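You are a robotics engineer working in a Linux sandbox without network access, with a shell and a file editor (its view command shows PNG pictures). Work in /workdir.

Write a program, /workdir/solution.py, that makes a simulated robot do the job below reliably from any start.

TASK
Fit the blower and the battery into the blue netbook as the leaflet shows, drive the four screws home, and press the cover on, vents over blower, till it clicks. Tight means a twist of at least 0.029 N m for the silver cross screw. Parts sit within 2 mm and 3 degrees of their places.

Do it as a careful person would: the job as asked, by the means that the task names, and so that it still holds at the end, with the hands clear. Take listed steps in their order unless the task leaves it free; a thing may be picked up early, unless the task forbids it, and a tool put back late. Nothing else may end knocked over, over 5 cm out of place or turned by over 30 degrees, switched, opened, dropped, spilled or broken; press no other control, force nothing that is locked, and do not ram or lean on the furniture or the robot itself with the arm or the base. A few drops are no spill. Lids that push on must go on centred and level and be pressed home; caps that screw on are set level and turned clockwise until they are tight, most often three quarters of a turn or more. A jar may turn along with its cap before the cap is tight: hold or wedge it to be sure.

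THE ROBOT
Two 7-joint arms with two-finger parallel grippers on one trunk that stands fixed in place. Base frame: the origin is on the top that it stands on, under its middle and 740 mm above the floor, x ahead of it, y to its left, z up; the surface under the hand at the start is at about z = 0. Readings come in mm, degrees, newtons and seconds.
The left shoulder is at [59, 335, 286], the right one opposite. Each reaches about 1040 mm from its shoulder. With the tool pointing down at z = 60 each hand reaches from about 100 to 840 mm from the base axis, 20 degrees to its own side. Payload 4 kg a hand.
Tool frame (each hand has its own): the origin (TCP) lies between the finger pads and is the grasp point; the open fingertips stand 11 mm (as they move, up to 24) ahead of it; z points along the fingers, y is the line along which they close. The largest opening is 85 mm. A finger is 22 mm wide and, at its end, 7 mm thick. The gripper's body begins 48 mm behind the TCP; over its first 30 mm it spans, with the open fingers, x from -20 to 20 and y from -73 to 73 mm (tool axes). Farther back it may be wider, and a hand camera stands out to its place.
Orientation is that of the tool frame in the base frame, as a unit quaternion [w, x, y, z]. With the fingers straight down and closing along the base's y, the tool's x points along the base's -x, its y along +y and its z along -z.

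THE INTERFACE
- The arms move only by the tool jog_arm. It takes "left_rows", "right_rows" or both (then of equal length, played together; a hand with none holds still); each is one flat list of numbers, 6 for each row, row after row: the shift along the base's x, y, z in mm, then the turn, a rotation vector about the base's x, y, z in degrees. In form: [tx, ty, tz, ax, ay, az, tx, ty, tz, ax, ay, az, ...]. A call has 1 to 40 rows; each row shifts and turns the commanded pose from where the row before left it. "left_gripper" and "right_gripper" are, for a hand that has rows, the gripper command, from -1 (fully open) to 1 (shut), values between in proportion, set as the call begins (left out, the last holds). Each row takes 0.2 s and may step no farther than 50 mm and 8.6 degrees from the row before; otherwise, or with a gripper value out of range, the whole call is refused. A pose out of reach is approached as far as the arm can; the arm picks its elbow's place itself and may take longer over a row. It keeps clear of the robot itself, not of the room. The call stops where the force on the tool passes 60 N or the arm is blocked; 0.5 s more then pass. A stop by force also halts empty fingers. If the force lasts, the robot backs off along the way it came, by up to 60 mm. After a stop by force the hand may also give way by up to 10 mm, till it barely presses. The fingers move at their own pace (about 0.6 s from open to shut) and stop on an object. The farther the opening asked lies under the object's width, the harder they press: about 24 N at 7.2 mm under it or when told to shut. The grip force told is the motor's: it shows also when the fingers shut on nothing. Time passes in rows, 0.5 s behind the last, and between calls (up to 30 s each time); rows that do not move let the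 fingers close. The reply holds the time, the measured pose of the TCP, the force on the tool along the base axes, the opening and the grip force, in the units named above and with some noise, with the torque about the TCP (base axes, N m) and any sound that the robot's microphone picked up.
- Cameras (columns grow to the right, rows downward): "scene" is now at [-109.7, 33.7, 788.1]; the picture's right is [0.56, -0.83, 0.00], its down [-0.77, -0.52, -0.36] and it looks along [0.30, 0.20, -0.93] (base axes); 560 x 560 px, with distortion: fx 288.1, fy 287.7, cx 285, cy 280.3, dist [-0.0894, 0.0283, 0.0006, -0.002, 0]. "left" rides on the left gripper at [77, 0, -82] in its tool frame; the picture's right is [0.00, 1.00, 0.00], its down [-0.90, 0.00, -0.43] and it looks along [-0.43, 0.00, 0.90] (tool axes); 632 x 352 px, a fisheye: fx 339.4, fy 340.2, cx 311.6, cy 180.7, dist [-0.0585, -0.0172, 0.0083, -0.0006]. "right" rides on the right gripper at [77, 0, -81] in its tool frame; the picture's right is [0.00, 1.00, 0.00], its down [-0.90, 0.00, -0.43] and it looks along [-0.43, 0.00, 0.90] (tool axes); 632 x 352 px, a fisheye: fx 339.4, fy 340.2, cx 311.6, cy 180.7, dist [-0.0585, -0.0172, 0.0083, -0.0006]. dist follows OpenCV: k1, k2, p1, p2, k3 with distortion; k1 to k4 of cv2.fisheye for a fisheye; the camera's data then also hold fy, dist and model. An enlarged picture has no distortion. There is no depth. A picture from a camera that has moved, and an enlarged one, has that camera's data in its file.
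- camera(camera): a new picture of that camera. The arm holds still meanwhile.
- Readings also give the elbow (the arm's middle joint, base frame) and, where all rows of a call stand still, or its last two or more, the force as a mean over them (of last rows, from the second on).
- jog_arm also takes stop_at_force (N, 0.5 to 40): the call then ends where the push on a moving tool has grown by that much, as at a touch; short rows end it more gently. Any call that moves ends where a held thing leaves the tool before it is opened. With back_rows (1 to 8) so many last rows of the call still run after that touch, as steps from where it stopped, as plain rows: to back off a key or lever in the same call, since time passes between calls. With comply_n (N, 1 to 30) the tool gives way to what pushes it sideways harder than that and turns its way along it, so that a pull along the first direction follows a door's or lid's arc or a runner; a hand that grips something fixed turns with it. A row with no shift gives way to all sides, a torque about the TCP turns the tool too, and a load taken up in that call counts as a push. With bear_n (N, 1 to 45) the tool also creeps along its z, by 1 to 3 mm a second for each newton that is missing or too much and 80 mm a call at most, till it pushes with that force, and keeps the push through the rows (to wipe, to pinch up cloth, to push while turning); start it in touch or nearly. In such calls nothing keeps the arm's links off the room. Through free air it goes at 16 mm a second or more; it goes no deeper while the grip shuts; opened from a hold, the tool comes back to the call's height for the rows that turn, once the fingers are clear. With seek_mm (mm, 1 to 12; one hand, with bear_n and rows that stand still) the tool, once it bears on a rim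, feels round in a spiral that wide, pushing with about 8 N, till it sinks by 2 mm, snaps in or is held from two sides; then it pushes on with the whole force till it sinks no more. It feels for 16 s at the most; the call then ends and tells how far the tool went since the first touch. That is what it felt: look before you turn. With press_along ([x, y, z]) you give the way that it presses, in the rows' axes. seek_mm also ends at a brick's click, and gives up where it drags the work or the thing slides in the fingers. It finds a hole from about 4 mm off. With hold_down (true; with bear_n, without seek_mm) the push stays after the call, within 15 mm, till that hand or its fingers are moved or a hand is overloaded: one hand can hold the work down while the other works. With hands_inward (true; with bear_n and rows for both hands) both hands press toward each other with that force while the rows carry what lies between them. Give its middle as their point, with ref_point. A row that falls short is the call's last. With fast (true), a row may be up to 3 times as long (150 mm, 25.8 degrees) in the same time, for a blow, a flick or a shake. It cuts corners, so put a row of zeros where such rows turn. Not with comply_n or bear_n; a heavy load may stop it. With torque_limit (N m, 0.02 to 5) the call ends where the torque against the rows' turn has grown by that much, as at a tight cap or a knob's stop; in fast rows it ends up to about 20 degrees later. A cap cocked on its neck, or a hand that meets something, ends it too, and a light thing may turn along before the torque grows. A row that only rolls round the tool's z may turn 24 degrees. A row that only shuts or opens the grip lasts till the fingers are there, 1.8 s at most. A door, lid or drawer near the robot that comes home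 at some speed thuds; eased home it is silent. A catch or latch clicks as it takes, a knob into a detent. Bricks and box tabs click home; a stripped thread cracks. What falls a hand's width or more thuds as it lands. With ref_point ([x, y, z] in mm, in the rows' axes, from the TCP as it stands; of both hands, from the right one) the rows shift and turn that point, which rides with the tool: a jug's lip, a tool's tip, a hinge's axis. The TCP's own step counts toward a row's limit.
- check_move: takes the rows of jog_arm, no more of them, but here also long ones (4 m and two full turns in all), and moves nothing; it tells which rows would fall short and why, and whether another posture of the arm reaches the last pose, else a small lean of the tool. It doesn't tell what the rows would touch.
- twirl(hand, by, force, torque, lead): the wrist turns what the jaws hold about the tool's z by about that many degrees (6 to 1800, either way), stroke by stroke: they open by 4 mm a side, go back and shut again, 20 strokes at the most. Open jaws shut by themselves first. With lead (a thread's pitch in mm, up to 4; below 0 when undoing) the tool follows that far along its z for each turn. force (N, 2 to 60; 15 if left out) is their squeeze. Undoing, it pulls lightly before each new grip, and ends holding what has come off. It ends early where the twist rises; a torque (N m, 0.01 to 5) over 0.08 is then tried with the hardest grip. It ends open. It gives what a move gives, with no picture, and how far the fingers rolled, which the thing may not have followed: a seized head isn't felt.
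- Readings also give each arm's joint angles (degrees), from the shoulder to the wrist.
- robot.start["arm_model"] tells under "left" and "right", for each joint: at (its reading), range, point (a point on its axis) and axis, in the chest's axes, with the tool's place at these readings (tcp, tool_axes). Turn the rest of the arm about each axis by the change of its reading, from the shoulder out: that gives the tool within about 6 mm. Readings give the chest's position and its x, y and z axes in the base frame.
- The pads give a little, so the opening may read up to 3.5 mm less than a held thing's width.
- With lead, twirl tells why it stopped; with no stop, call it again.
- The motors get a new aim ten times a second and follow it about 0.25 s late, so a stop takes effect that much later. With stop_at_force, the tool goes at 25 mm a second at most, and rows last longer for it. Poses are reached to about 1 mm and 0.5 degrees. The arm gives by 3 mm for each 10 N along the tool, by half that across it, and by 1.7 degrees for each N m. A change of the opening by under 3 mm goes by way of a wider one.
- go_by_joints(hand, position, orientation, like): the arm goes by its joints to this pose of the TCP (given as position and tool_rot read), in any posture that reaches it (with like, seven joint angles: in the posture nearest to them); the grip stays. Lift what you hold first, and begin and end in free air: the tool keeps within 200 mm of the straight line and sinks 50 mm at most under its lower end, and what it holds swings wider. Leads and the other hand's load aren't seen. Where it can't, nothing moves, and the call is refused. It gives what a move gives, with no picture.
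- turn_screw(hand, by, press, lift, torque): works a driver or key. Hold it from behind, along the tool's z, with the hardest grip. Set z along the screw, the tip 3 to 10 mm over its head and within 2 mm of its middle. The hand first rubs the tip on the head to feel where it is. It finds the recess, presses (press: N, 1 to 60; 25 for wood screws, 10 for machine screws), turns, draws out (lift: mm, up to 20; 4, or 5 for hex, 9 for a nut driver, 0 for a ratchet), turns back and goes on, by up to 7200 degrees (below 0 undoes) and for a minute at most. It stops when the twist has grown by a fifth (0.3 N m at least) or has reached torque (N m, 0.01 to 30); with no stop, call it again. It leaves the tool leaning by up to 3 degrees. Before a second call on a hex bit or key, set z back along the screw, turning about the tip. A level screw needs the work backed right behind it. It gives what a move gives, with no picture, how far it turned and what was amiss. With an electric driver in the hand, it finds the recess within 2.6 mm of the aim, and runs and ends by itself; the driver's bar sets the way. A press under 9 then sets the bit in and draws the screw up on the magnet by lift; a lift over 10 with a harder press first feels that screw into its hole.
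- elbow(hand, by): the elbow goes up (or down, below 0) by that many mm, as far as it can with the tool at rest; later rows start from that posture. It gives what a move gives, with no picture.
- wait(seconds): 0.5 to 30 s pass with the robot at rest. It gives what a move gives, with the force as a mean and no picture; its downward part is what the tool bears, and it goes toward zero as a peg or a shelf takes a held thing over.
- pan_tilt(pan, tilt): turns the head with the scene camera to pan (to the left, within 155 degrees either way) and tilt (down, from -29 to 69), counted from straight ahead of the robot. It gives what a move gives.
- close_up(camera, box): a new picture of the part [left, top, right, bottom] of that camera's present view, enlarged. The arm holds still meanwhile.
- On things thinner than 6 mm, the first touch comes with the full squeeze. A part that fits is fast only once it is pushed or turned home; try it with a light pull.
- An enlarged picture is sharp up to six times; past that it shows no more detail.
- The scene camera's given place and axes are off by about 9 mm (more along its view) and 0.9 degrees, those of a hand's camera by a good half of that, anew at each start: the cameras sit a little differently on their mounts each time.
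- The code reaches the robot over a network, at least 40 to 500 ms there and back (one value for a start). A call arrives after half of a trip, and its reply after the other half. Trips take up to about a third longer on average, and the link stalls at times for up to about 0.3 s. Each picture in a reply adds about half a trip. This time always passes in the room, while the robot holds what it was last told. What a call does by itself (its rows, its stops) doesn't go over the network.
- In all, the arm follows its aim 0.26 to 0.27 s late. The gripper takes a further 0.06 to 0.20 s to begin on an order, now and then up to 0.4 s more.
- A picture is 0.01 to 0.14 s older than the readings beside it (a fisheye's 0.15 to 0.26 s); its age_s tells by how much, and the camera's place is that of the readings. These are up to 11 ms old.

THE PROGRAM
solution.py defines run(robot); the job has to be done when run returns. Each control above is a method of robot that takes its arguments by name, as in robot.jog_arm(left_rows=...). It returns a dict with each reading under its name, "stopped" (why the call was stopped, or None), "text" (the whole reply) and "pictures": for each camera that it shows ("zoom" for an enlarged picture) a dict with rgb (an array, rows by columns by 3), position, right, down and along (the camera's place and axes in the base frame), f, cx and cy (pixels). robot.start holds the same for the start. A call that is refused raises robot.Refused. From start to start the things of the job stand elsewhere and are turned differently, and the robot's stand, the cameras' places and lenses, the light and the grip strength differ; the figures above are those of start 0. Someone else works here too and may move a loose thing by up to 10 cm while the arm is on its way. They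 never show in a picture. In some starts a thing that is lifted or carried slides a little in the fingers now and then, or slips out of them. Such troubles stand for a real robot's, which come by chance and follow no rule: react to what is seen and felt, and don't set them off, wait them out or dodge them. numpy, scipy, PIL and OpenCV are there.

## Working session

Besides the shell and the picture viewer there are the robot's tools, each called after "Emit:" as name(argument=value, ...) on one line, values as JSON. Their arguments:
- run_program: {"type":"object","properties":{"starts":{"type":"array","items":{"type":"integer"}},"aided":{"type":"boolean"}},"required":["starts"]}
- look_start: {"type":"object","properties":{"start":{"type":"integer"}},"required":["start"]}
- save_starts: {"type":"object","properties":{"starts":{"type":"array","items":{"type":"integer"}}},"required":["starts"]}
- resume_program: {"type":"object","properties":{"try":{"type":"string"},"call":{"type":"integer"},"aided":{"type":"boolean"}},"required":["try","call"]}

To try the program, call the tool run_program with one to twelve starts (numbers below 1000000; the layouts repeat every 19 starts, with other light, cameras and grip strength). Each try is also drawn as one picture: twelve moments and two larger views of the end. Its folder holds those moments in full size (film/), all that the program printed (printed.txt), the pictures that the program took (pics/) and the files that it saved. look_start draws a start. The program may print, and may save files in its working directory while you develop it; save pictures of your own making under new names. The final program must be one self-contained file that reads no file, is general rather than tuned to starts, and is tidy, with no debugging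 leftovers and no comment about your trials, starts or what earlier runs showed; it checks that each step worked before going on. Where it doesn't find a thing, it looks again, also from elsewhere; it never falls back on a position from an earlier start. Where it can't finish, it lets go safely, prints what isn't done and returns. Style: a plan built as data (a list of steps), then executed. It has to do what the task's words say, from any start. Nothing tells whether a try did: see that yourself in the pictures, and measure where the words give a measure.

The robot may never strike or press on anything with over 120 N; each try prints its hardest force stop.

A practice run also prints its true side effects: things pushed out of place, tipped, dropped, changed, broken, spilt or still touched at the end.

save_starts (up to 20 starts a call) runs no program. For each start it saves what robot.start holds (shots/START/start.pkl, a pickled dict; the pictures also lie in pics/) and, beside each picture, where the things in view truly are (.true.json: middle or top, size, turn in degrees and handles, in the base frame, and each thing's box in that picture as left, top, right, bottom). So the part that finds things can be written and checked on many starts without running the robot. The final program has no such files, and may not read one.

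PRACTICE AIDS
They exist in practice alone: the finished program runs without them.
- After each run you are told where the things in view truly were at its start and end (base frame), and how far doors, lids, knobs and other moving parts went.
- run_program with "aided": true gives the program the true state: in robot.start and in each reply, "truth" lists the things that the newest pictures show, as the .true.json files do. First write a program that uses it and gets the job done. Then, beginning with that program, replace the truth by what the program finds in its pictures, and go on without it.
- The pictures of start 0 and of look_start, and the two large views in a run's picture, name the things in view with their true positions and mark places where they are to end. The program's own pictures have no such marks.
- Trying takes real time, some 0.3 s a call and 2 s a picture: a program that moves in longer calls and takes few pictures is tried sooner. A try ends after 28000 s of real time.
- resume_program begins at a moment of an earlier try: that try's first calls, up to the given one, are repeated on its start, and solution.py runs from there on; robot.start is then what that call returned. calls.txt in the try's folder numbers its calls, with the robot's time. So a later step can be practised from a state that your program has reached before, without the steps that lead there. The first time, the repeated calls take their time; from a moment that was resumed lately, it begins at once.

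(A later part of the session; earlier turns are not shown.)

```bash
cd /workdir; wc -l src/*.py dev/*.py; cat build.sh; cat src/a_geometry.py src/b_models.py
```

```text
    80 src/a_geometry.py
   168 src/b_models.py
   247 src/c_vision.py
   188 src/d_finding.py
   117 src/e_arms.py
   343 src/f_motion.py
   291 src/g_bench.py
   223 src/h_handling.py
   289 src/i_fitting.py
    43 src/j_plan.py
     2 dev/am3.py
    49 dev/base.py
    22 dev/c1.py
     7 dev/c2.py
    13 dev/c3.py
    20 dev/c4.py
    10 dev/cl.py
     9 dev/d1.py
    19 dev/d2.py
     6 dev/d3.py
     9 dev/data.py
    23 dev/dsp.py
    19 dev/e1.py
    20 dev/e10.py
    25 dev/e11.py
    15 dev/e12.py
    12 dev/e13.py
    12 dev/e14.py
    24 dev/e15.py
    14 dev/e16.py
    26 dev/e17.py
    42 dev/e18.py
    25 dev/e2.py
    15 dev/e3.py
    48 dev/e4.py
    31 dev/e5.py
    19 dev/e6.py
    18 dev/e7.py
    20 dev/e8.py
    57 dev/e9.py
   129 dev/hooks.py
    85 dev/kin.py
     8 dev/lm.py
    10 dev/m1.py
    35 dev/m2.py
     9 dev/m3.py
    19 dev/mock.py
    27 dev/off.py
    13 dev/pm.py
     7 dev/pv.py
    34 dev/r.py
    30 dev/refine.py
    19 dev/s1.py
    25 dev/s2.py
    15 dev/s3.py
    12 dev/s4.py
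    13 dev/s5.py
    12 dev/slides.py
    14 dev/strokes.py
     5 dev/t1.py
    11 dev/t10.py
     6 dev/t2.py
    30 dev/t3.py
    10 dev/t4.py
     9 dev/t5.py
    10 dev/t6.py
     9 dev/t7.py
    13 dev/t8.py
    11 dev/t9.py
    44 dev/v.py
    50 dev/x1.py
    16 dev/x2.py
     9 dev/x3.py
  3369 total
#!/bin/sh
cd /workdir; cat src/[a-y]_*.py "$@" > solution.py; python3 -m py_compile solution.py
import contextlib
import itertools
from collections import namedtuple

import cv2
import numpy as np
from scipy.optimize import least_squares
from scipy.spatial.transform import Rotation


class Trouble(Exception):
    """Something that a step cannot put right by itself."""


# ---------------------------------------------------------------- frames

def frame(shift=(0, 0, 0), turn=(0, 0, 0)):
    """A 4 x 4 pose from a shift and a rotation vector."""
    pose = np.eye(4)
    pose[:3, :3] = cv2.Rodrigues(np.radians(np.array(turn, float)))[0]
    pose[:3, 3] = shift
    return pose


def flat(x=0.0, y=0.0, z=0.0, yaw=0.0):
    return frame((x, y, z), (0, 0, yaw))


def apply(pose, points):
    return np.asarray(points, float) @ pose[:3, :3].T + pose[:3, 3]


def inverse(pose):
    return np.linalg.inv(pose)


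def turn_of(pose):
    return np.degrees(Rotation.from_matrix(pose[:3, :3]).as_rotvec())


def yaw_of(pose):
    return np.degrees(np.arctan2(pose[1, 0], pose[0, 0]))


def tilt_of(pose):
    return np.degrees(np.arccos(np.clip(pose[2, 2], -1, 1)))


def apart(a, b):
    """The level distance between two poses."""
    return np.hypot(*(a - b)[:2, 3])


def length(vectors):
    return np.linalg.norm(vectors, axis=-1)


def unit(vectors):
    return vectors / np.maximum(length(vectors), 1e-9)[..., None]


def corners(*spans):
    return np.array(list(itertools.product(*spans)), float)


DOWN = frame(turn=(0, 180, 0))


class Box(namedtuple("Box", "pose half")):
    def corners(self):
        return apply(self.pose, corners(*[(-half, half) for half in self.half]))

    def distance(self, points):
        excess = np.abs(apply(inverse(self.pose), points)) - self.half
        return length(np.maximum(excess, 0)) + np.minimum(excess.max(-1), 0)


def box(pose, *spans):
    spans = np.array(spans, float)
    return Box(pose @ frame(spans.mean(1)), (spans[:, 1] - spans[:, 0]) / 2)

# ---------------------------------------------------------------- what the things look like

def disc(u, v, radius, start=0, end=360):
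    angles = np.radians(np.arange(start, end + 1e-6, 15))
    return np.stack([u + radius * np.cos(angles), v + radius * np.sin(angles)], 1)


def rect(u0, u1, v0, v1, radius=0):
    centres = ((u1 - radius, v1 - radius), (u0 + radius, v1 - radius),
               (u0 + radius, v0 + radius), (u1 - radius, v0 + radius))
    return np.vstack([disc(u, v, radius, 90 * i, 90 * i + 90) for i, (u, v) in enumerate(centres)])


def around(u, v, half):
    return rect(u - half, u + half, v - half, v + half)


# How a part stands out from what lies round it, as weights on red, green and blue.
LIGHTER, BLUER, GREENER = np.array([[.58, .58, .58], [-.75, -.2, .95], [-.5, 1, -.5]])
DARKER, WARMER, ANYHOW = -LIGHTER, -BLUER, np.zeros(3)
MAT, BLUE, BLACK = (95, 120, 100), (40, 75, 130), (45, 45, 47)
DARK, GREY, SILVER, WHITE = (70, 70, 72), (125, 125, 130), (155, 155, 162), (205, 205, 205)
COPPER, BRASS, GREEN = (160, 95, 55), (170, 135, 50), (35, 145, 55)

# A part is an outline at the height `top`; a solid one reaches down to `bottom`.
Part = namedtuple("Part", "outline top colour contrast bottom", defaults=(None, None))


class Model:
    """A thing as painted parts (to find it) and as points on their edges (to measure it)."""

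    def __init__(self, parts, level, spacing, round_=False):
        self.parts, self.level, self.round = parts, level, round_
        outlines = np.vstack([part.outline for part in parts])
        self.radius = length(outlines).max()
        self.grain = self.radius / 400
        self.rasters = [self.raster(part.outline) for part in parts]
        rows = []
        for index, part in enumerate(parts):
            if part.contrast is None:
                continue
            ring = np.vstack([part.outline, part.outline[:1]])
            run = np.r_[0, np.cumsum(length(np.diff(ring, axis=0)))]
            count = max(6, int(run[-1] / spacing))
            stations = (np.arange(count) + 0.5) * run[-1] / count
            before, points, after = (np.stack([np.interp(stations + ds, run, ring[:, i]) for i in (0, 1)], 1)
                                     for ds in (-0.4, 0, 0.4))
            for point, (du, dv), straight in zip(points, unit(after - before), length(after - before) > 0.78):
                if straight:
                    bottom = part.top if part.bottom is None else part.bottom
                    rows.append([*point, part.top, dv, -du, 0, bottom, index, *part.contrast])
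        rows = np.array(rows)
        self.points, self.normals, self.bottoms = rows[:, :3], rows[:, 3:6], rows[:, 6]
        self.owners, self.contrasts = rows[:, 7].astype(int), rows[:, 8:]

    def raster(self, outline):
        image = np.zeros((803, 803), np.uint8)
        return cv2.fillPoly(image, [np.round(outline / self.grain + 401).astype(np.int32)], 1) > 0

    def within(self, raster, points):
        column, row = np.moveaxis(np.clip(np.round(points[..., :2] / self.grain + 401), 0, 802).astype(int), -1, 0)
        return raster[row, column]

    def edges(self, eye):
        """The edge points as seen from `eye` (in the thing's axes), and which of them show."""
        points = self.points.copy()
        facing = np.sum(self.normals * (eye - points), 1) > 0
        points[facing, 2] = self.bottoms[facing]
        rays = eye - points
        shown = np.full(len(points), eye[2] > points[:, 2].max())
        outside = points + 0.5 * self.normals
        for index, (part, raster) in enumerate(zip(self.parts, self.rasters)):
            if part.bottom is None:
                continue
            for height in np.linspace(part.bottom, part.top, 3):
                rise = np.maximum(height - points[:, 2], 0)
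                crossing = outside + rays * (rise / np.maximum(rays[:, 2], 1))[:, None]
                shown &= ~(self.within(raster, crossing) & (self.owners < index) & (part.top > points[:, 2] + 0.05))
        return points, shown

    def heights(self, points):
        """How high the thing is over these points, which are in its own axes."""
        heights = np.full(points.shape[:-1], -np.inf)
        for part, raster in zip(self.parts, self.rasters):
            heights[self.within(raster, points)] = part.top
        return heights

    def painted(self, yaw, scale):
        """The thing from above, `scale` mm a pixel, and the pixels that belong to it or its edge."""
        half, fine = int(self.radius / scale) + 4, 3
        size = (2 * half + 1) * fine
        image, mask = np.full((size, size, 3), MAT, np.uint8), np.zeros((size, size), np.uint8)
        for part in self.parts:
            outline = part.outline @ flat(yaw=yaw)[:2, :2].T * fine / scale + (size - 1) / 2
            cv2.fillPoly(image, [np.round(outline).astype(np.int32)], part.colour)
            cv2.fillPoly(mask, [np.round(outline).astype(np.int32)], 1)
        image = cv2.resize(image, (2 * half + 1,) * 2, interpolation=cv2.INTER_AREA)
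        return image, cv2.dilate(mask[1::fine, 1::fine], np.ones((5, 5), np.uint8))


HOLES = ((-107, -60), (-60, -17), (60, -17), (107, -60))
TABS = [(u, v + 50) for u, v in HOLES]

NETBOOK = Model([
    Part(rect(-139.9, 139.9, -94.9, 94.9, 6), 24, BLUE, BLUER, 4.5),
    Part(rect(-137.8, 137.8, -92.8, 92.8, 4), 23.6, BLACK, WARMER),
    Part(rect(-133, 133, -89, 89), 10, GREY),
    Part(rect(-40, 133, 4, 88), 12.6, BLUE, BLUER),
    Part(rect(-110, -58, 75, 90), 20, COPPER),
    Part(rect(12, 44, 36, 68), 14.8, SILVER, LIGHTER),
    Part(np.array([(-58, 77), (-36, 77), (-20, 71), (-8, 57), (7, 48), (39, 48),
                   (39, 56), (9, 56), (-3, 63), (-15, 77), (-34, 85), (-58, 85)]), 18, COPPER),
    *[Part(rect(u - 9.5, u + 9.5, v - 1.5, v + 1.5), 15, DARK) for u in (-86.5, 86.5) for v in (-22, -78)],
    *[Part(rect(u - 1.5, u + 1.5, -44, -28), 15, DARK) for u in (-102, 102)],
    Part(rect(66, 88, 30, 74), 15, MAT),
    Part(rect(68.9, 85.1, 35.9, 62.1), 15.6, WHITE, LIGHTER),
    Part(rect(19.9, 40.1, 4.9, 11.1), 15.6, WHITE, LIGHTER),
    *[Part(rect(119.9, 135.1, v - 7.1, v + 7.1), 18.1, WHITE, LIGHTER) for v in (18, 42, 66)],
    *[Part(rect(u - 9, u + 9, -88, -29), 18, BLACK) for u in (-125, 125)],
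    *[Part(disc(u, v, 4.2), 16.4, BRASS, WARMER) for u, v in HOLES],
], level=16, spacing=5)

BLOWER = Model([
    Part(rect(24, 35.7, -4.1, 6.1), 4.9, BLACK, DARKER, 4.3),
    Part(rect(-35.7, -16, -24.1, -13.9), 4.9, BLACK, DARKER, 4.3),
    Part(disc(30, 1, 2), 4.9, MAT),
    Part(disc(-30, -19, 2), 4.9, MAT),
    Part(np.vstack([disc(0, -3, 24.45, 180, 360), [[24.45, 27.8], [-24.45, 27.8]]]), 8.2, SILVER, ANYHOW, 0.9),
    Part(disc(0, -3, 17.45), 8.3, DARK, DARKER),
    Part(disc(0, -3, 6.8), 9, WHITE, LIGHTER),
], level=8, spacing=2)

BATTERY = Model([
    *[Part(around(u, v, 7), 8, BLACK, DARKER, 7.2) for u, v in TABS],
    *[Part(disc(u, v, 2.25), 7.8, MAT, LIGHTER) for u, v in TABS],
    Part(rect(20.5, 39.5, 26, 34), 7, WHITE),
    Part(rect(-99.8, 99.8, -25.85, 25.85), 9, BLACK, DARKER, -0.5),
    Part(rect(58, 94.4, -3.35, 18.7), 9.7, WHITE, LIGHTER),
], level=10, spacing=3)

STRIPS = (73.7, -66.1)
COVER = Model([
    Part(rect(-139.9, 139.9, -94.9, 94.9, 8), 5.4, BLUE, BLUER, 3),
    *[Part(rect(u - 1.35, u + 1.35, v - 6.45, v + 6.45), 6.5, BLACK, DARKER)
      for u in np.linspace(-110.8, -58.8, 11) for v in (24, 40, 56)],
    Part(rect(-22, 60, -33, -4), 6, (45, 70, 110)),
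    *[Part(rect(-109.7, 109.7, v - 4.9, v + 4.9, 2), 12.6, BLACK, WARMER, 7) for v in STRIPS],
], level=6, spacing=5)

DRIVER = Model([
    Part(disc(0, 0, 8.5), 39.7, GREEN, GREENER),
    Part(disc(0, 0, 8.6), 52, GREEN, None, 40.5),
    Part(disc(0, 0, 8.6), 127, GREEN, None, 52),
], level=128, spacing=0.7, round_=True)

FOOT = Model([
    Part(disc(0, 0, 29.9), 5.2, BLACK, DARKER, 0.4),
    Part(disc(0, 0, 11), 39, BLACK, None, 5.2),
], level=4, spacing=3, round_=True)

SCREW = Model([Part(disc(0, 0, 3.05), 12, SILVER, ANYHOW)], level=12, spacing=0.5, round_=True)

LYING_SCREW = Model([
    Part(np.vstack([disc(-4.6, 0.65, 1.3, 90, 180), disc(-4.6, -0.65, 1.3, 180, 270), [(0.9, -1.95), (0.9, -3.5)],
                    disc(4.2, -0.9, 2.6, 270, 360), disc(4.2, 0.9, 2.6, 0, 90), [(0.9, 3.5), (0.9, 1.95)]]),
         3.2, SILVER, ANYHOW),
], level=3.2, spacing=0.5)
```

View /tmp/a.png

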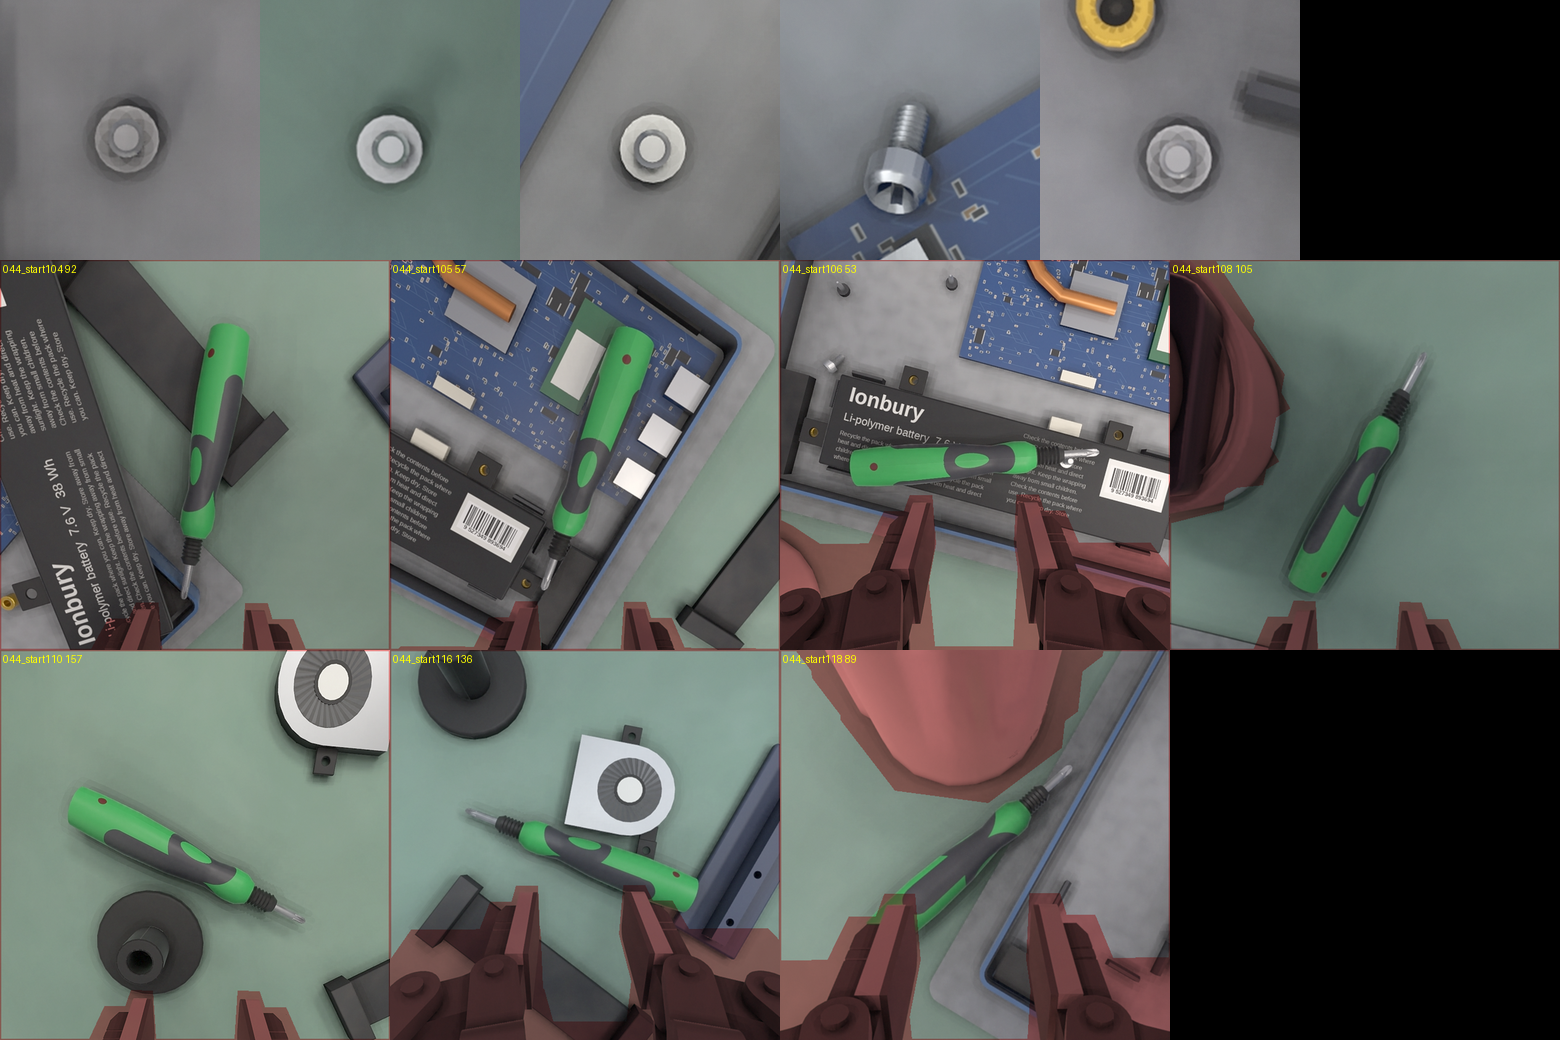

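```bash
cd /workdir; cat src/c_vision.py src/d_finding.py
```

```text
# ---------------------------------------------------------------- pictures

class View:
    """An enlarged picture. `mount` is the shared correction of its camera's given place and axes."""

    def __init__(self, picture, carrier, mount):
        self.rgb = picture["rgb"].astype(np.float32)
        self.f, self.centre = picture["f"], np.array([picture["cx"], picture["cy"]])
        self.carrier, self.mount, self.aim = carrier, mount, np.eye(4)
        self.aim[:3, :3] = carrier[:3, :3].T @ axes_of(picture)
        self.clear = (self.rgb.sum(-1) > 0).astype(np.uint8)
        self.clear[:2] = self.clear[-2:] = self.clear[:, :2] = self.clear[:, -2:] = 0

    @property
    def camera(self):
        return self.carrier @ frame(self.mount[:3], self.mount[3:]) @ self.aim

    def pixels(self, points):
        local = apply(inverse(self.camera), points)
        return self.centre + self.f * local[..., :2] / np.maximum(local[..., 2:], 1e-3)

    def ground(self, pixels, height):
        """Where the rays through these pixels meet the level plane at `height`."""
        camera, offsets = self.camera, (np.asarray(pixels, float) - self.centre) / self.f
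        rays = offsets @ camera[:3, :2].T + camera[:3, 2]
        return camera[:3, 3] + rays * (height - camera[2, 3]) / np.minimum(rays[..., 2:], -0.05)

    def sample(self, points):
        """The colours at a grid of points, and where they are not hidden."""
        pixels = np.clip(self.pixels(points), -9, 9999).astype(np.float32)
        return (cv2.remap(self.rgb, pixels, None, cv2.INTER_LINEAR),
                cv2.remap(self.clear, pixels, None, cv2.INTER_NEAREST) > 0)

    def hide(self, points):
        """Mark the convex body with these corners as part of the robot."""
        ahead = apply(inverse(self.camera), points)[:, 2] > 5
        if ahead.sum() > 2:
            hull = cv2.convexHull(np.clip(self.pixels(points[ahead]), -2e4, 2e4).astype(np.int32))
            cv2.fillConvexPoly(self.clear, hull, 0)


def axes_of(picture):
    left, _, right = np.linalg.svd(np.stack([picture["right"], picture["down"], picture["along"]], 1))
    return left @ right


def by_camera(views):
    return [list(own) for _, own in itertools.groupby(views, lambda view: id(view.mount))]


class Chart:
    """Pictures laid flat on a level plane. Columns run along x, rows along y.

    Where pictures overlap the sharpest counts, but the first picture's camera goes before others.
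    """

    def __init__(self, views, low, high, height, scale):
        self.low, self.scale = np.array(low[:2], float), scale
        xs, ys = (np.arange(low[i], high[i], scale) for i in (0, 1))
        self.rgb = np.zeros((len(ys), len(xs), 3), np.float32)
        self.views, self.height, self.source = views, height, np.full(self.rgb.shape[:2], -1)
        sharpness = np.zeros(self.rgb.shape[:2], np.float32)
        for index, view in enumerate(views):
            reach = view.ground(corners(*[(0, len(view.rgb))] * 2), height)[:, :2]
            (c0, r0), (c1, r1) = np.maximum(self.cell([reach.min(0), reach.max(0)]), 0).astype(int)
            grid = np.stack(np.broadcast_arrays(xs[c0:c1], ys[r0:r1, None], height), -1)
            if not grid.size:
                continue
            detail = view.f / length(grid - view.camera[:3, 3])
            sharp, view.rgb = view.rgb, cv2.GaussianBlur(view.rgb, (0, 0), max(0.3, 0.4 * scale * detail.mean()))
            colours, clear = view.sample(grid)
            view.rgb = sharp
            detail += 100 * (view.mount is views[0].mount)
            better = clear & (detail > sharpness[r0:r1, c0:c1])
            self.rgb[r0:r1, c0:c1][better] = colours[better]
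            sharpness[r0:r1, c0:c1][better] = detail[better]
            self.source[r0:r1, c0:c1][better] = index
        self.seen = sharpness > 0

    def cell(self, points):
        return (np.asarray(points, float)[..., :2] - self.low) / self.scale

    def place(self, cells):
        return self.low + np.asarray(cells, float) * self.scale

    def at(self, mask, points):
        column, row = np.moveaxis(np.clip(self.cell(points), 0, np.array(mask.shape[::-1]) - 1).astype(int), -1, 0)
        return mask[row, column]

    def filled(self, outline):
        hull = cv2.convexHull(np.round(self.cell(outline)).astype(np.int32))
        return cv2.fillConvexPoly(np.zeros(self.seen.shape, np.uint8), hull, 1) > 0

    def shadow(self, blocks):
        """The part of the chart in which these boxes show."""
        mask = np.zeros_like(self.seen)
        for index in np.unique(self.source[self.seen]):
            view, part = self.views[index], self.source == index
            for block in blocks:
                mask |= part & self.filled(view.ground(view.pixels(block.corners()), self.height))
        return mask


def shades(rgb):
    """Brightness and two colour differences; light and colour cast only add to them."""
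    red, green, blue = np.moveaxis(np.log(np.asarray(rgb, np.float32) + 10), -1, 0)
    return np.stack([(red + green + blue) / 3, blue - red, green - (red + blue) / 2], -1)


def peaks(score, spacing, count, least):
    """The highest separate peaks of a picture, as (column, row, value)."""
    score, found = score.copy(), []
    while len(found) < count and score.max() > least:
        row, column = np.unravel_index(score.argmax(), score.shape)
        found.append((column, row, score[row, column]))
        cv2.circle(score, (int(column), int(row)), int(spacing), float(least), -1)
    return found


def likely_poses(model, views, low, high, base, yaws=range(0, 360, 6), cells=32):
    """Level poses, within a rectangle of the table, at which the pictures resemble the model; the best first."""
    scale = model.radius / cells
    margin = (int(model.radius / scale) + 4) * scale
    chart = Chart(views, np.subtract(low, margin), np.add(high, margin + scale), base + model.level, scale)
    if not chart.seen.any():
        return []
    image = shades(chart.rgb)
    image[~chart.seen] = np.median(image[chart.seen], 0)
    image = cv2.GaussianBlur(image - image.mean((0, 1)), (0, 0), 0.8)
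    found = []
    for yaw in (0,) if model.round else yaws:
        paint, mask = model.painted(yaw, scale)
        mask = (mask / mask.sum()).astype(np.float32)
        paint = cv2.GaussianBlur(shades(paint), (0, 0), 0.8)
        paint -= np.einsum("ij,ijk->k", mask, paint)
        power = np.einsum("ij,ijk->", mask, paint ** 2)
        inner = np.s_[len(mask) // 2:-(len(mask) // 2), len(mask) // 2:-(len(mask) // 2)]
        spread = (cv2.filter2D((image ** 2).sum(-1), -1, mask) - (cv2.filter2D(image, -1, mask) ** 2).sum(-1))[inner]
        score = cv2.matchTemplate(image, paint * mask[..., None], cv2.TM_CCORR)
        score /= np.sqrt(power * (np.maximum(spread, 0) + 0.1 * power))
        found += [(value, flat(*(chart.place((column, row)) + margin), base, yaw))
                  for column, row, value in peaks(score, 16, 2, 0.25)]
    best = []
    for _, pose in sorted(found, key=lambda entry: -entry[0]):
        if all(apart(pose, other) > model.radius / 4 or pose[:2, 0] @ other[:2, 0] < 0.9 for other in best):
            best.append(pose)
    return best[:4]


Match = namedtuple("Match", "view shown points pixels across found offsets")
Fit = namedtuple("Fit", "pose score shown")


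def match_edges(model, pose, view, reach):
    """For each edge point that shows, the strongest fitting edge within `reach` mm across it."""
    eye = view.camera[:3, 3]
    points, shown = model.edges(apply(inverse(pose), eye))
    places, normals = apply(pose, points), model.normals @ pose[:3, :3].T
    tangents = np.cross(pose[:3, 2], normals)
    pixel = np.median(length(places - eye)) / view.f
    step = max(pixel * 0.7, reach / 12)
    count = int(np.ceil(max(reach, 2 * pixel) / step))
    offsets = np.arange(-count - 3, count + 4) * step
    lines = places[:, None] + offsets[:, None] * normals[:, None]
    samples = [view.sample(lines + side * step * tangents[:, None]) for side in (-1.5, 0, 1.5)]
    shown &= samples[1][1].all(1)
    colours = sum(sample[0] for sample in samples) / 3
    inward = cv2.filter2D(colours, -1, np.array([[0.5, 1, 0, -1, -0.5]]))[:, 2:-2]
    strength = np.where(model.contrasts.any(1)[:, None], np.sum(inward * model.contrasts[:, None], -1), length(inward))
    strength /= colours.mean((1, 2))[:, None] + 30
    middle, inner = strength[:, 1:-1], offsets[3:-3]
    ridges = (middle >= strength[:, :-2]) & (middle >= strength[:, 2:]) & (middle > 0.07)
    best = np.argmax(ridges * np.minimum(middle, 0.6) * np.exp(-(inner / inner[-1]) ** 2), 1)
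    rows = np.arange(len(best))
    a, b, c = (strength[rows, best + i] for i in range(3))
    offset = inner[best] + step * np.clip(0.5 * (c - a) / np.maximum(2 * b - a - c, 1e-6), -1, 1)
    edge = places + offset[:, None] * normals
    pixels = view.pixels(edge)
    across = unit(view.pixels(edge + tangents) - pixels)[:, ::-1] * (1, -1) * (length(edge - eye) / view.f)[:, None]
    slack = max(0.45, 1.2 * pixel)
    return Match(view, shown, points[shown], pixels[shown], across[shown] * 0.45 / slack,
                 ridges[rows, best][shown], offset[shown] / slack)


LEVEL = (10, 10, 0, 0, 0, 10)
LOOSE = (10, 10, 6, 4, 4, 10)
MOUNT_PLAY = (6, 6, 6, 0.6, 0.6, 0.6)


def measure(model, views, pose, reach, play=LEVEL, pivot=None, mount=None, seen=()):
    """Fit the model's edges to the pictures. The score is the share of edge points that agree.

    `play` is how far the pose may be off along and about the axes of `pivot`. With `mount`, that
    camera's correction is fitted too; `seen` are then the poses that the pictures show one by one.
    """
    pivot = pose if pivot is None else pivot
    rest, play = inverse(pivot) @ pose, np.array(play, float)

    def posed(values):
        if mount is not None:
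            mount[:] = values[6:] * MOUNT_PLAY
        return pivot @ frame(values[:3] * play[:3], values[3:6] * play[3:]) @ rest

    def errors(values):
        trial = posed(values)
        misses = np.concatenate([np.sum((m.view.pixels(apply(trial, m.points)) - m.pixels) * m.across, 1)[m.found]
                                 for m in matches]) / width
        return np.r_[misses / np.sqrt(1 + np.abs(misses)) / (1 + misses ** 2 / 16) ** 0.25, 0.7 * values]

    values = np.zeros(6) if mount is None else np.r_[np.zeros(6), mount / MOUNT_PLAY]
    for reach in np.geomspace(max(reach, 1), 0.8, 5):
        matches = ([match_edges(model, own, view, 1) for own, view in zip(seen, views)]
                   or [match_edges(model, posed(values), view, reach) for view in views])
        seen, width = (), reach / 3
        values = least_squares(errors, values, method="lm", diff_step=None, xtol=1e-4, max_nfev=120).x
    pose = posed(values)
    matches = [match_edges(model, pose, view, 0.8) for view in views]
    agree = np.concatenate([m.found & (np.abs(m.offsets) < 1) for m in matches])
    return Fit(pose, agree.sum() / (len(agree) + 4), np.any([m.shown for m in matches], 0).mean())


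def convincing(fit):
    return fit.score > 0.6 and fit.shown > 0.2


def fit_lying(model, views, pose, reach):
    """Fit a thing that most likely lies level at the pose's height, but may not."""
    level = measure(model, views, flat(*pose[:3, 3], yaw_of(pose)), reach)
    if model.round or level.score > 0.93:
        return level
    loose = max((measure(model, views, start, reach, LOOSE) for start in (pose, level.pose)), key=lambda fit: fit.score)
    return loose if loose.score > level.score + 0.04 else level


def search(model, views, low, high, base):
    """The best fit of the model within a rectangle of the table, or None. Each camera is asked by itself."""
    fits = []
    for own in by_camera(views):
        for rough in likely_poses(model, own, low, high, base):
            showing = [view for view in own if view.sample(apply(rough, model.points)[None])[1].mean() > 0.1]
            window = rough[:2, 3] + np.outer((-1, 1), (1, 1)) * model.radius / 16
            for pose in likely_poses(model, showing, *window, base, yaw_of(rough) + np.linspace(-4.5, 4.5, 7), 70)[:1]:
                fits.append(fit_lying(model, showing, pose, 2 + model.radius / 25))
                if fits[-1].score > 0.75 and fits[-1].shown > 0.7:
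                    return fits[-1]
    return max(filter(convincing, fits), key=lambda fit: fit.score * min(fit.shown, 0.6), default=None)


# ---------------------------------------------------------------- finding screws

Sighting = namedtuple("Sighting", "pose ring cross")
PITCH = 0.7


def fourfold(image, centre, scale):
    """How much of the pattern round this pixel repeats with each quarter turn."""
    rings = np.multiply.outer(np.arange(1.2, 2.2, 0.15), np.exp(2j * np.pi * np.arange(48) / 48)) / scale
    samples = cv2.remap(image, np.float32(centre[0] + rings.real), np.float32(centre[1] + rings.imag), cv2.INTER_LINEAR)
    power = (np.abs(np.fft.rfft(samples) / 48) ** 2).mean(0)
    return power[4::4].sum() / (power[2:].sum() + 0.012 ** 2)


def screw_heads(views, middle, radius, base, count=1):
    """Where a round head with a cross in it shows, for screws that stand at the height `base`."""
    scale = 0.1 if radius < 20 else 0.22
    chart = Chart(views, middle[:2] - radius - 4, middle[:2] + radius + 4, base + SCREW.level, scale)
    if not chart.seen.any():
        return []
    image = cv2.GaussianBlur(shades(chart.rgb), (0, 0), max(0.7, 0.16 / scale)) * np.float32((1, 2, 4))
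    slopes = (cv2.Sobel(image, -1, 1, 0) + 1j * cv2.Sobel(image, -1, 0, 1)) / (8 * scale)
    power = (np.abs(slopes) ** 2).sum(-1) + 0.05 ** 2
    weight, direction = power ** 0.25, (slopes ** 2).sum(-1) / power
    steps = np.arange(-int(4.5 / scale), int(4.5 / scale) + 1) * scale
    offsets = steps + 1j * steps[:, None]

    def gather(values, kernel):
        return cv2.filter2D(values.astype(np.float32), -1, kernel.astype(np.float32))

    rim, outward = np.exp(-((np.abs(offsets) - 3.1) / 0.5) ** 2), np.exp(2j * np.angle(offsets))
    ring = (gather(weight * direction.real, rim * outward.real)
            + gather(weight * direction.imag, rim * outward.imag)) / gather(weight, rim)
    ring *= cv2.erode(chart.seen.astype(np.uint8), np.ones((int(5 / scale),) * 2), borderValue=0)
    return [Sighting(flat(*chart.place((column, row)), base), value, fourfold(image[..., 0], (column, row), scale))
            for column, row, value in peaks(ring, 5 / scale, count, 0.45)]


def is_screw(head):
    return head.ring > 0.7 and head.cross > 0.22


def screw_shows(view, pose):
    """Does a screw stand at this pose? From a slant it is its shank that stands out."""
    heads = screw_heads([view], pose[:3, 3], 4, pose[2, 3])
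    shank, beside = (shades(view.sample(apply(pose, points)[None])[0][0]) for points in
                     (corners(range(-2, 3), range(-2, 3), (3,)), np.c_[disc(0, 0, 8), np.full(25, 3)]))
    return bool(heads and heads[0].ring > 0.6) or np.mean(length(shank - np.median(beside, 0)) > 0.2) > 0.2


def threads(view, middle, radius):
    """Poses at which stripes of the thread's pitch show along x, on a patch no wider than a shank."""
    scale, found = 0.15, []
    steps, along = np.arange(-radius - 4, radius + 4, scale), np.arange(-17, 18)[None] * scale
    grid, window = np.stack(np.broadcast_arrays(steps, steps[:, None], 0), -1), np.cos(along * np.pi / 5.6)
    for yaw in range(0, 180, 15):
        colours, clear = view.sample(apply(flat(*middle, yaw), grid))
        fine = np.log(colours.mean(-1) + 10)
        fine -= cv2.GaussianBlur(fine, (17, 1), 0.4 / scale)
        waves = [sum(cv2.filter2D(fine, -1, window * wave(2 * np.pi * along / (PITCH * share))) ** 2 for wave in (np.sin, np.cos))
                 for share in (0.88, 0.96, 1.04)]
        purity = (np.max([cv2.blur(power, (1, 13)) for power in waves], 0) * 2 / along.size
                  / (cv2.blur(cv2.filter2D(fine ** 2, -1, window ** 2), (1, 13)) + 0.003))
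        beside = np.roll(purity, int(4 / scale), 0) + np.roll(purity, -int(4 / scale), 0)
        found += [(value, flat(*middle, yaw) @ flat(steps[column], steps[row]))
                  for column, row, value in peaks((purity - beside / 2) * clear, 4 / scale, 2, 0.2)]
    return sorted(found, key=lambda entry: -entry[0])[:6]


def lying_screws(view, middle, radius, base):
    """Where a thread shows with a screw's outline round it, as level poses at the height `base`."""
    found = []
    for _, shank in threads(view, (*middle[:2], base + 4), radius):
        fit = max((measure(LYING_SCREW, [view], shank @ flat(yaw=way) @ flat(2.3, 0, -4), 1.6, (1, 1, 0, 0, 0, 8))
                   for way in (0, 180)), key=lambda fit: fit.score)
        head, body = (np.log(view.sample(apply(fit.pose, grid).reshape(9, -1, 3))[0].mean(-1) + 10) for grid in
                      (corners(np.linspace(-2.6, 2.6, 9), np.linspace(1.8, 3.2, 8), (5,))[:, (1, 0, 2)],
                       corners(np.linspace(-1.3, 1.3, 9), np.linspace(-4.5, 0, 30), (4,))[:, (1, 0, 2)]))
        DEBUG.append((fit, _, head.mean()-body.mean(),head.std(1).mean(),body.std(1).mean()))
    return found


# ---------------------------------------------------------------- the table and what stands on it

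def table_pixels(chart):
    """Where the chart shows the bare green table."""
    tint = cv2.GaussianBlur(shades(chart.rgb), (0, 0), 0.8)
    greenish = chart.seen & (tint[..., 2] > 0.08) & (tint[..., 2] < 0.5)
    usual = np.median(tint[greenish], 0) if greenish.any() else np.zeros(3)
    return chart.seen & np.all(np.abs(tint - usual) < (0.9, 0.25, 0.45 * usual[2]), -1)


def balanced(views):
    """One camera's views, with their colours scaled so that the table looks as it does to the others."""
    views = list(filter(None, views))
    chart = Chart(views, (-80, -700), (600, 750), 0, 5)
    table = chart.rgb[table_pixels(chart)]
    for view in views if len(table) else ():
        view.rgb *= MAT / np.median(table, 0)
    return views


def morph(mask, operation, size):
    kernel = cv2.getStructuringElement(cv2.MORPH_ELLIPSE, (2 * int(size) + 1,) * 2)
    return cv2.morphologyEx(mask.astype(np.uint8), operation, kernel) > 0


def patches(chart, mask, least, most=np.inf):
    """The outlines, on the table, of the mask's patches whose area lies within these bounds."""
    outlines, _ = cv2.findContours(mask.astype(np.uint8), cv2.RETR_EXTERNAL, cv2.CHAIN_APPROX_SIMPLE)
    return [chart.place(outline[:, 0]).astype(np.float32) for outline in outlines
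            if least < cv2.contourArea(outline) * chart.scale ** 2 < most]


def specks(views, low, high, blocks):
    """The places of screw-sized things that lie by themselves on the table, outside these boxes."""
    chart = Chart(views, low, high, 9, 0.5)
    table = table_pixels(chart)
    other = morph(~table, cv2.MORPH_CLOSE, 2) & ~chart.shadow(blocks)
    found = []
    for outline in patches(chart, other, 9, 130):
        middle, radius = cv2.minEnclosingCircle(outline)
        if radius < 10 and chart.at(table, disc(*middle, radius + 2)).mean() > 0.7:
            found.append(np.array(middle))
    return found


def leaflet_box(chart, table, hull):
    """The leaning board whose foot is the hull's longest side that faces the robot."""
    left, right = max(zip(hull, np.roll(hull, -1, 0)), key=lambda side: (side[0] - side[1])[1] - 2.5 * np.ptp(side, 0)[0])
    along = unit(left - right)
    on_line = hull[np.abs((hull - right) @ (along[1], -along[0])) < 9] @ along - right @ along
    ends = np.array([on_line.min(), on_line.max()])
    free = chart.at(table, right + np.outer(ends + (-14, 14), along))
    ends += max(0, 420 - np.ptp(ends)) * np.where(free, 0, (-1, 1))
    foot = flat(*right, 0, np.degrees(np.arctan2(-along[0], along[1])))
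    return box(foot @ frame(turn=(0, 19, 0)), (0, 200), ends, (-100, 285))


class Terrain:
    """The cells of the table that are taken. Small patches count as low things, large ones as tall."""

    LOW, HIGH, SCALE = (-120, -1100), (900, 1200), 2

    def __init__(self, chart, taken):
        self.chart, self.tall = chart, morph(morph(taken, cv2.MORPH_OPEN, 27), cv2.MORPH_DILATE, 14)
        self.mark(taken)

    def mark(self, taken):
        self.taken = taken
        self.layers = [(self.SCALE * cv2.distanceTransform(np.uint8(~mask), cv2.DIST_L2, 5).clip(0, 999), height)
                       for mask, height in ((taken, 22), (morph(taken & self.tall, cv2.MORPH_DILATE, 6), 80))]

    def add(self, outline):
        self.mark(self.taken | self.chart.filled(outline))

    def carve(self, view):
        """Free the cells in which a picture shows the bare table."""
        bare = table_pixels(Chart([view], self.LOW, self.HIGH, 0, self.SCALE))
        self.mark(morph(self.taken & ~bare, cv2.MORPH_OPEN, 2))

    def distance(self, points):
        return np.min([np.hypot(self.chart.at(gaps, points), np.maximum(np.asarray(points)[..., 2] - height, 0))
                       for gaps, height in self.layers], 0)


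def surroundings(views, known):
    """The walls, the leaflets and whatever else stands on the table besides the `known` boxes."""
    chart = Chart(views, Terrain.LOW, Terrain.HIGH, 0, Terrain.SCALE)
    table = table_pixels(chart)
    top = np.vstack([patch for patch in patches(chart, morph(table, cv2.MORPH_OPEN, 6), 20000) if patch[:, 0].min() < 400])
    far, right, left = top[top[:, 1] > -200, 0].max(), top[:, 1].min(), top[:, 1].max()
    walls = [box(flat(), (far, 3000), (-3000, 3000), (0, 3000)), box(flat(), (-3000, 3000), (left, 3000), (0, 3000))]
    (_, r0), (c1, r1) = chart.cell([(0, right + 30), (far - 30, left - 30)]).astype(int)
    busy = np.zeros_like(table)
    busy[r0:r1, :c1] = (morph(chart.seen, cv2.MORPH_ERODE, 10) & ~table)[r0:r1, :c1]
    busy &= ~morph(chart.shadow(known), cv2.MORPH_DILATE, 4)
    tint = shades(chart.rgb) - np.median(shades(chart.rgb[table]), 0)
    paper = busy & (tint[..., 0] > 0) & (np.abs(tint[..., 1]) < 0.35)
    leaflets = []
    for outline in patches(chart, morph(morph(paper, cv2.MORPH_CLOSE, 2), cv2.MORPH_OPEN, 1), 20000):
        hull = cv2.convexHull(outline)[:, 0]
        if hull[:, 0].min() > 200:
            leaflets.append(leaflet_box(chart, table, hull))
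            busy &= ~morph(chart.filled(hull), cv2.MORPH_DILATE, 5)
    return {"walls": walls, "leaflets": leaflets, "clutter": [Terrain(chart, morph(busy, cv2.MORPH_OPEN, 2))]}
```

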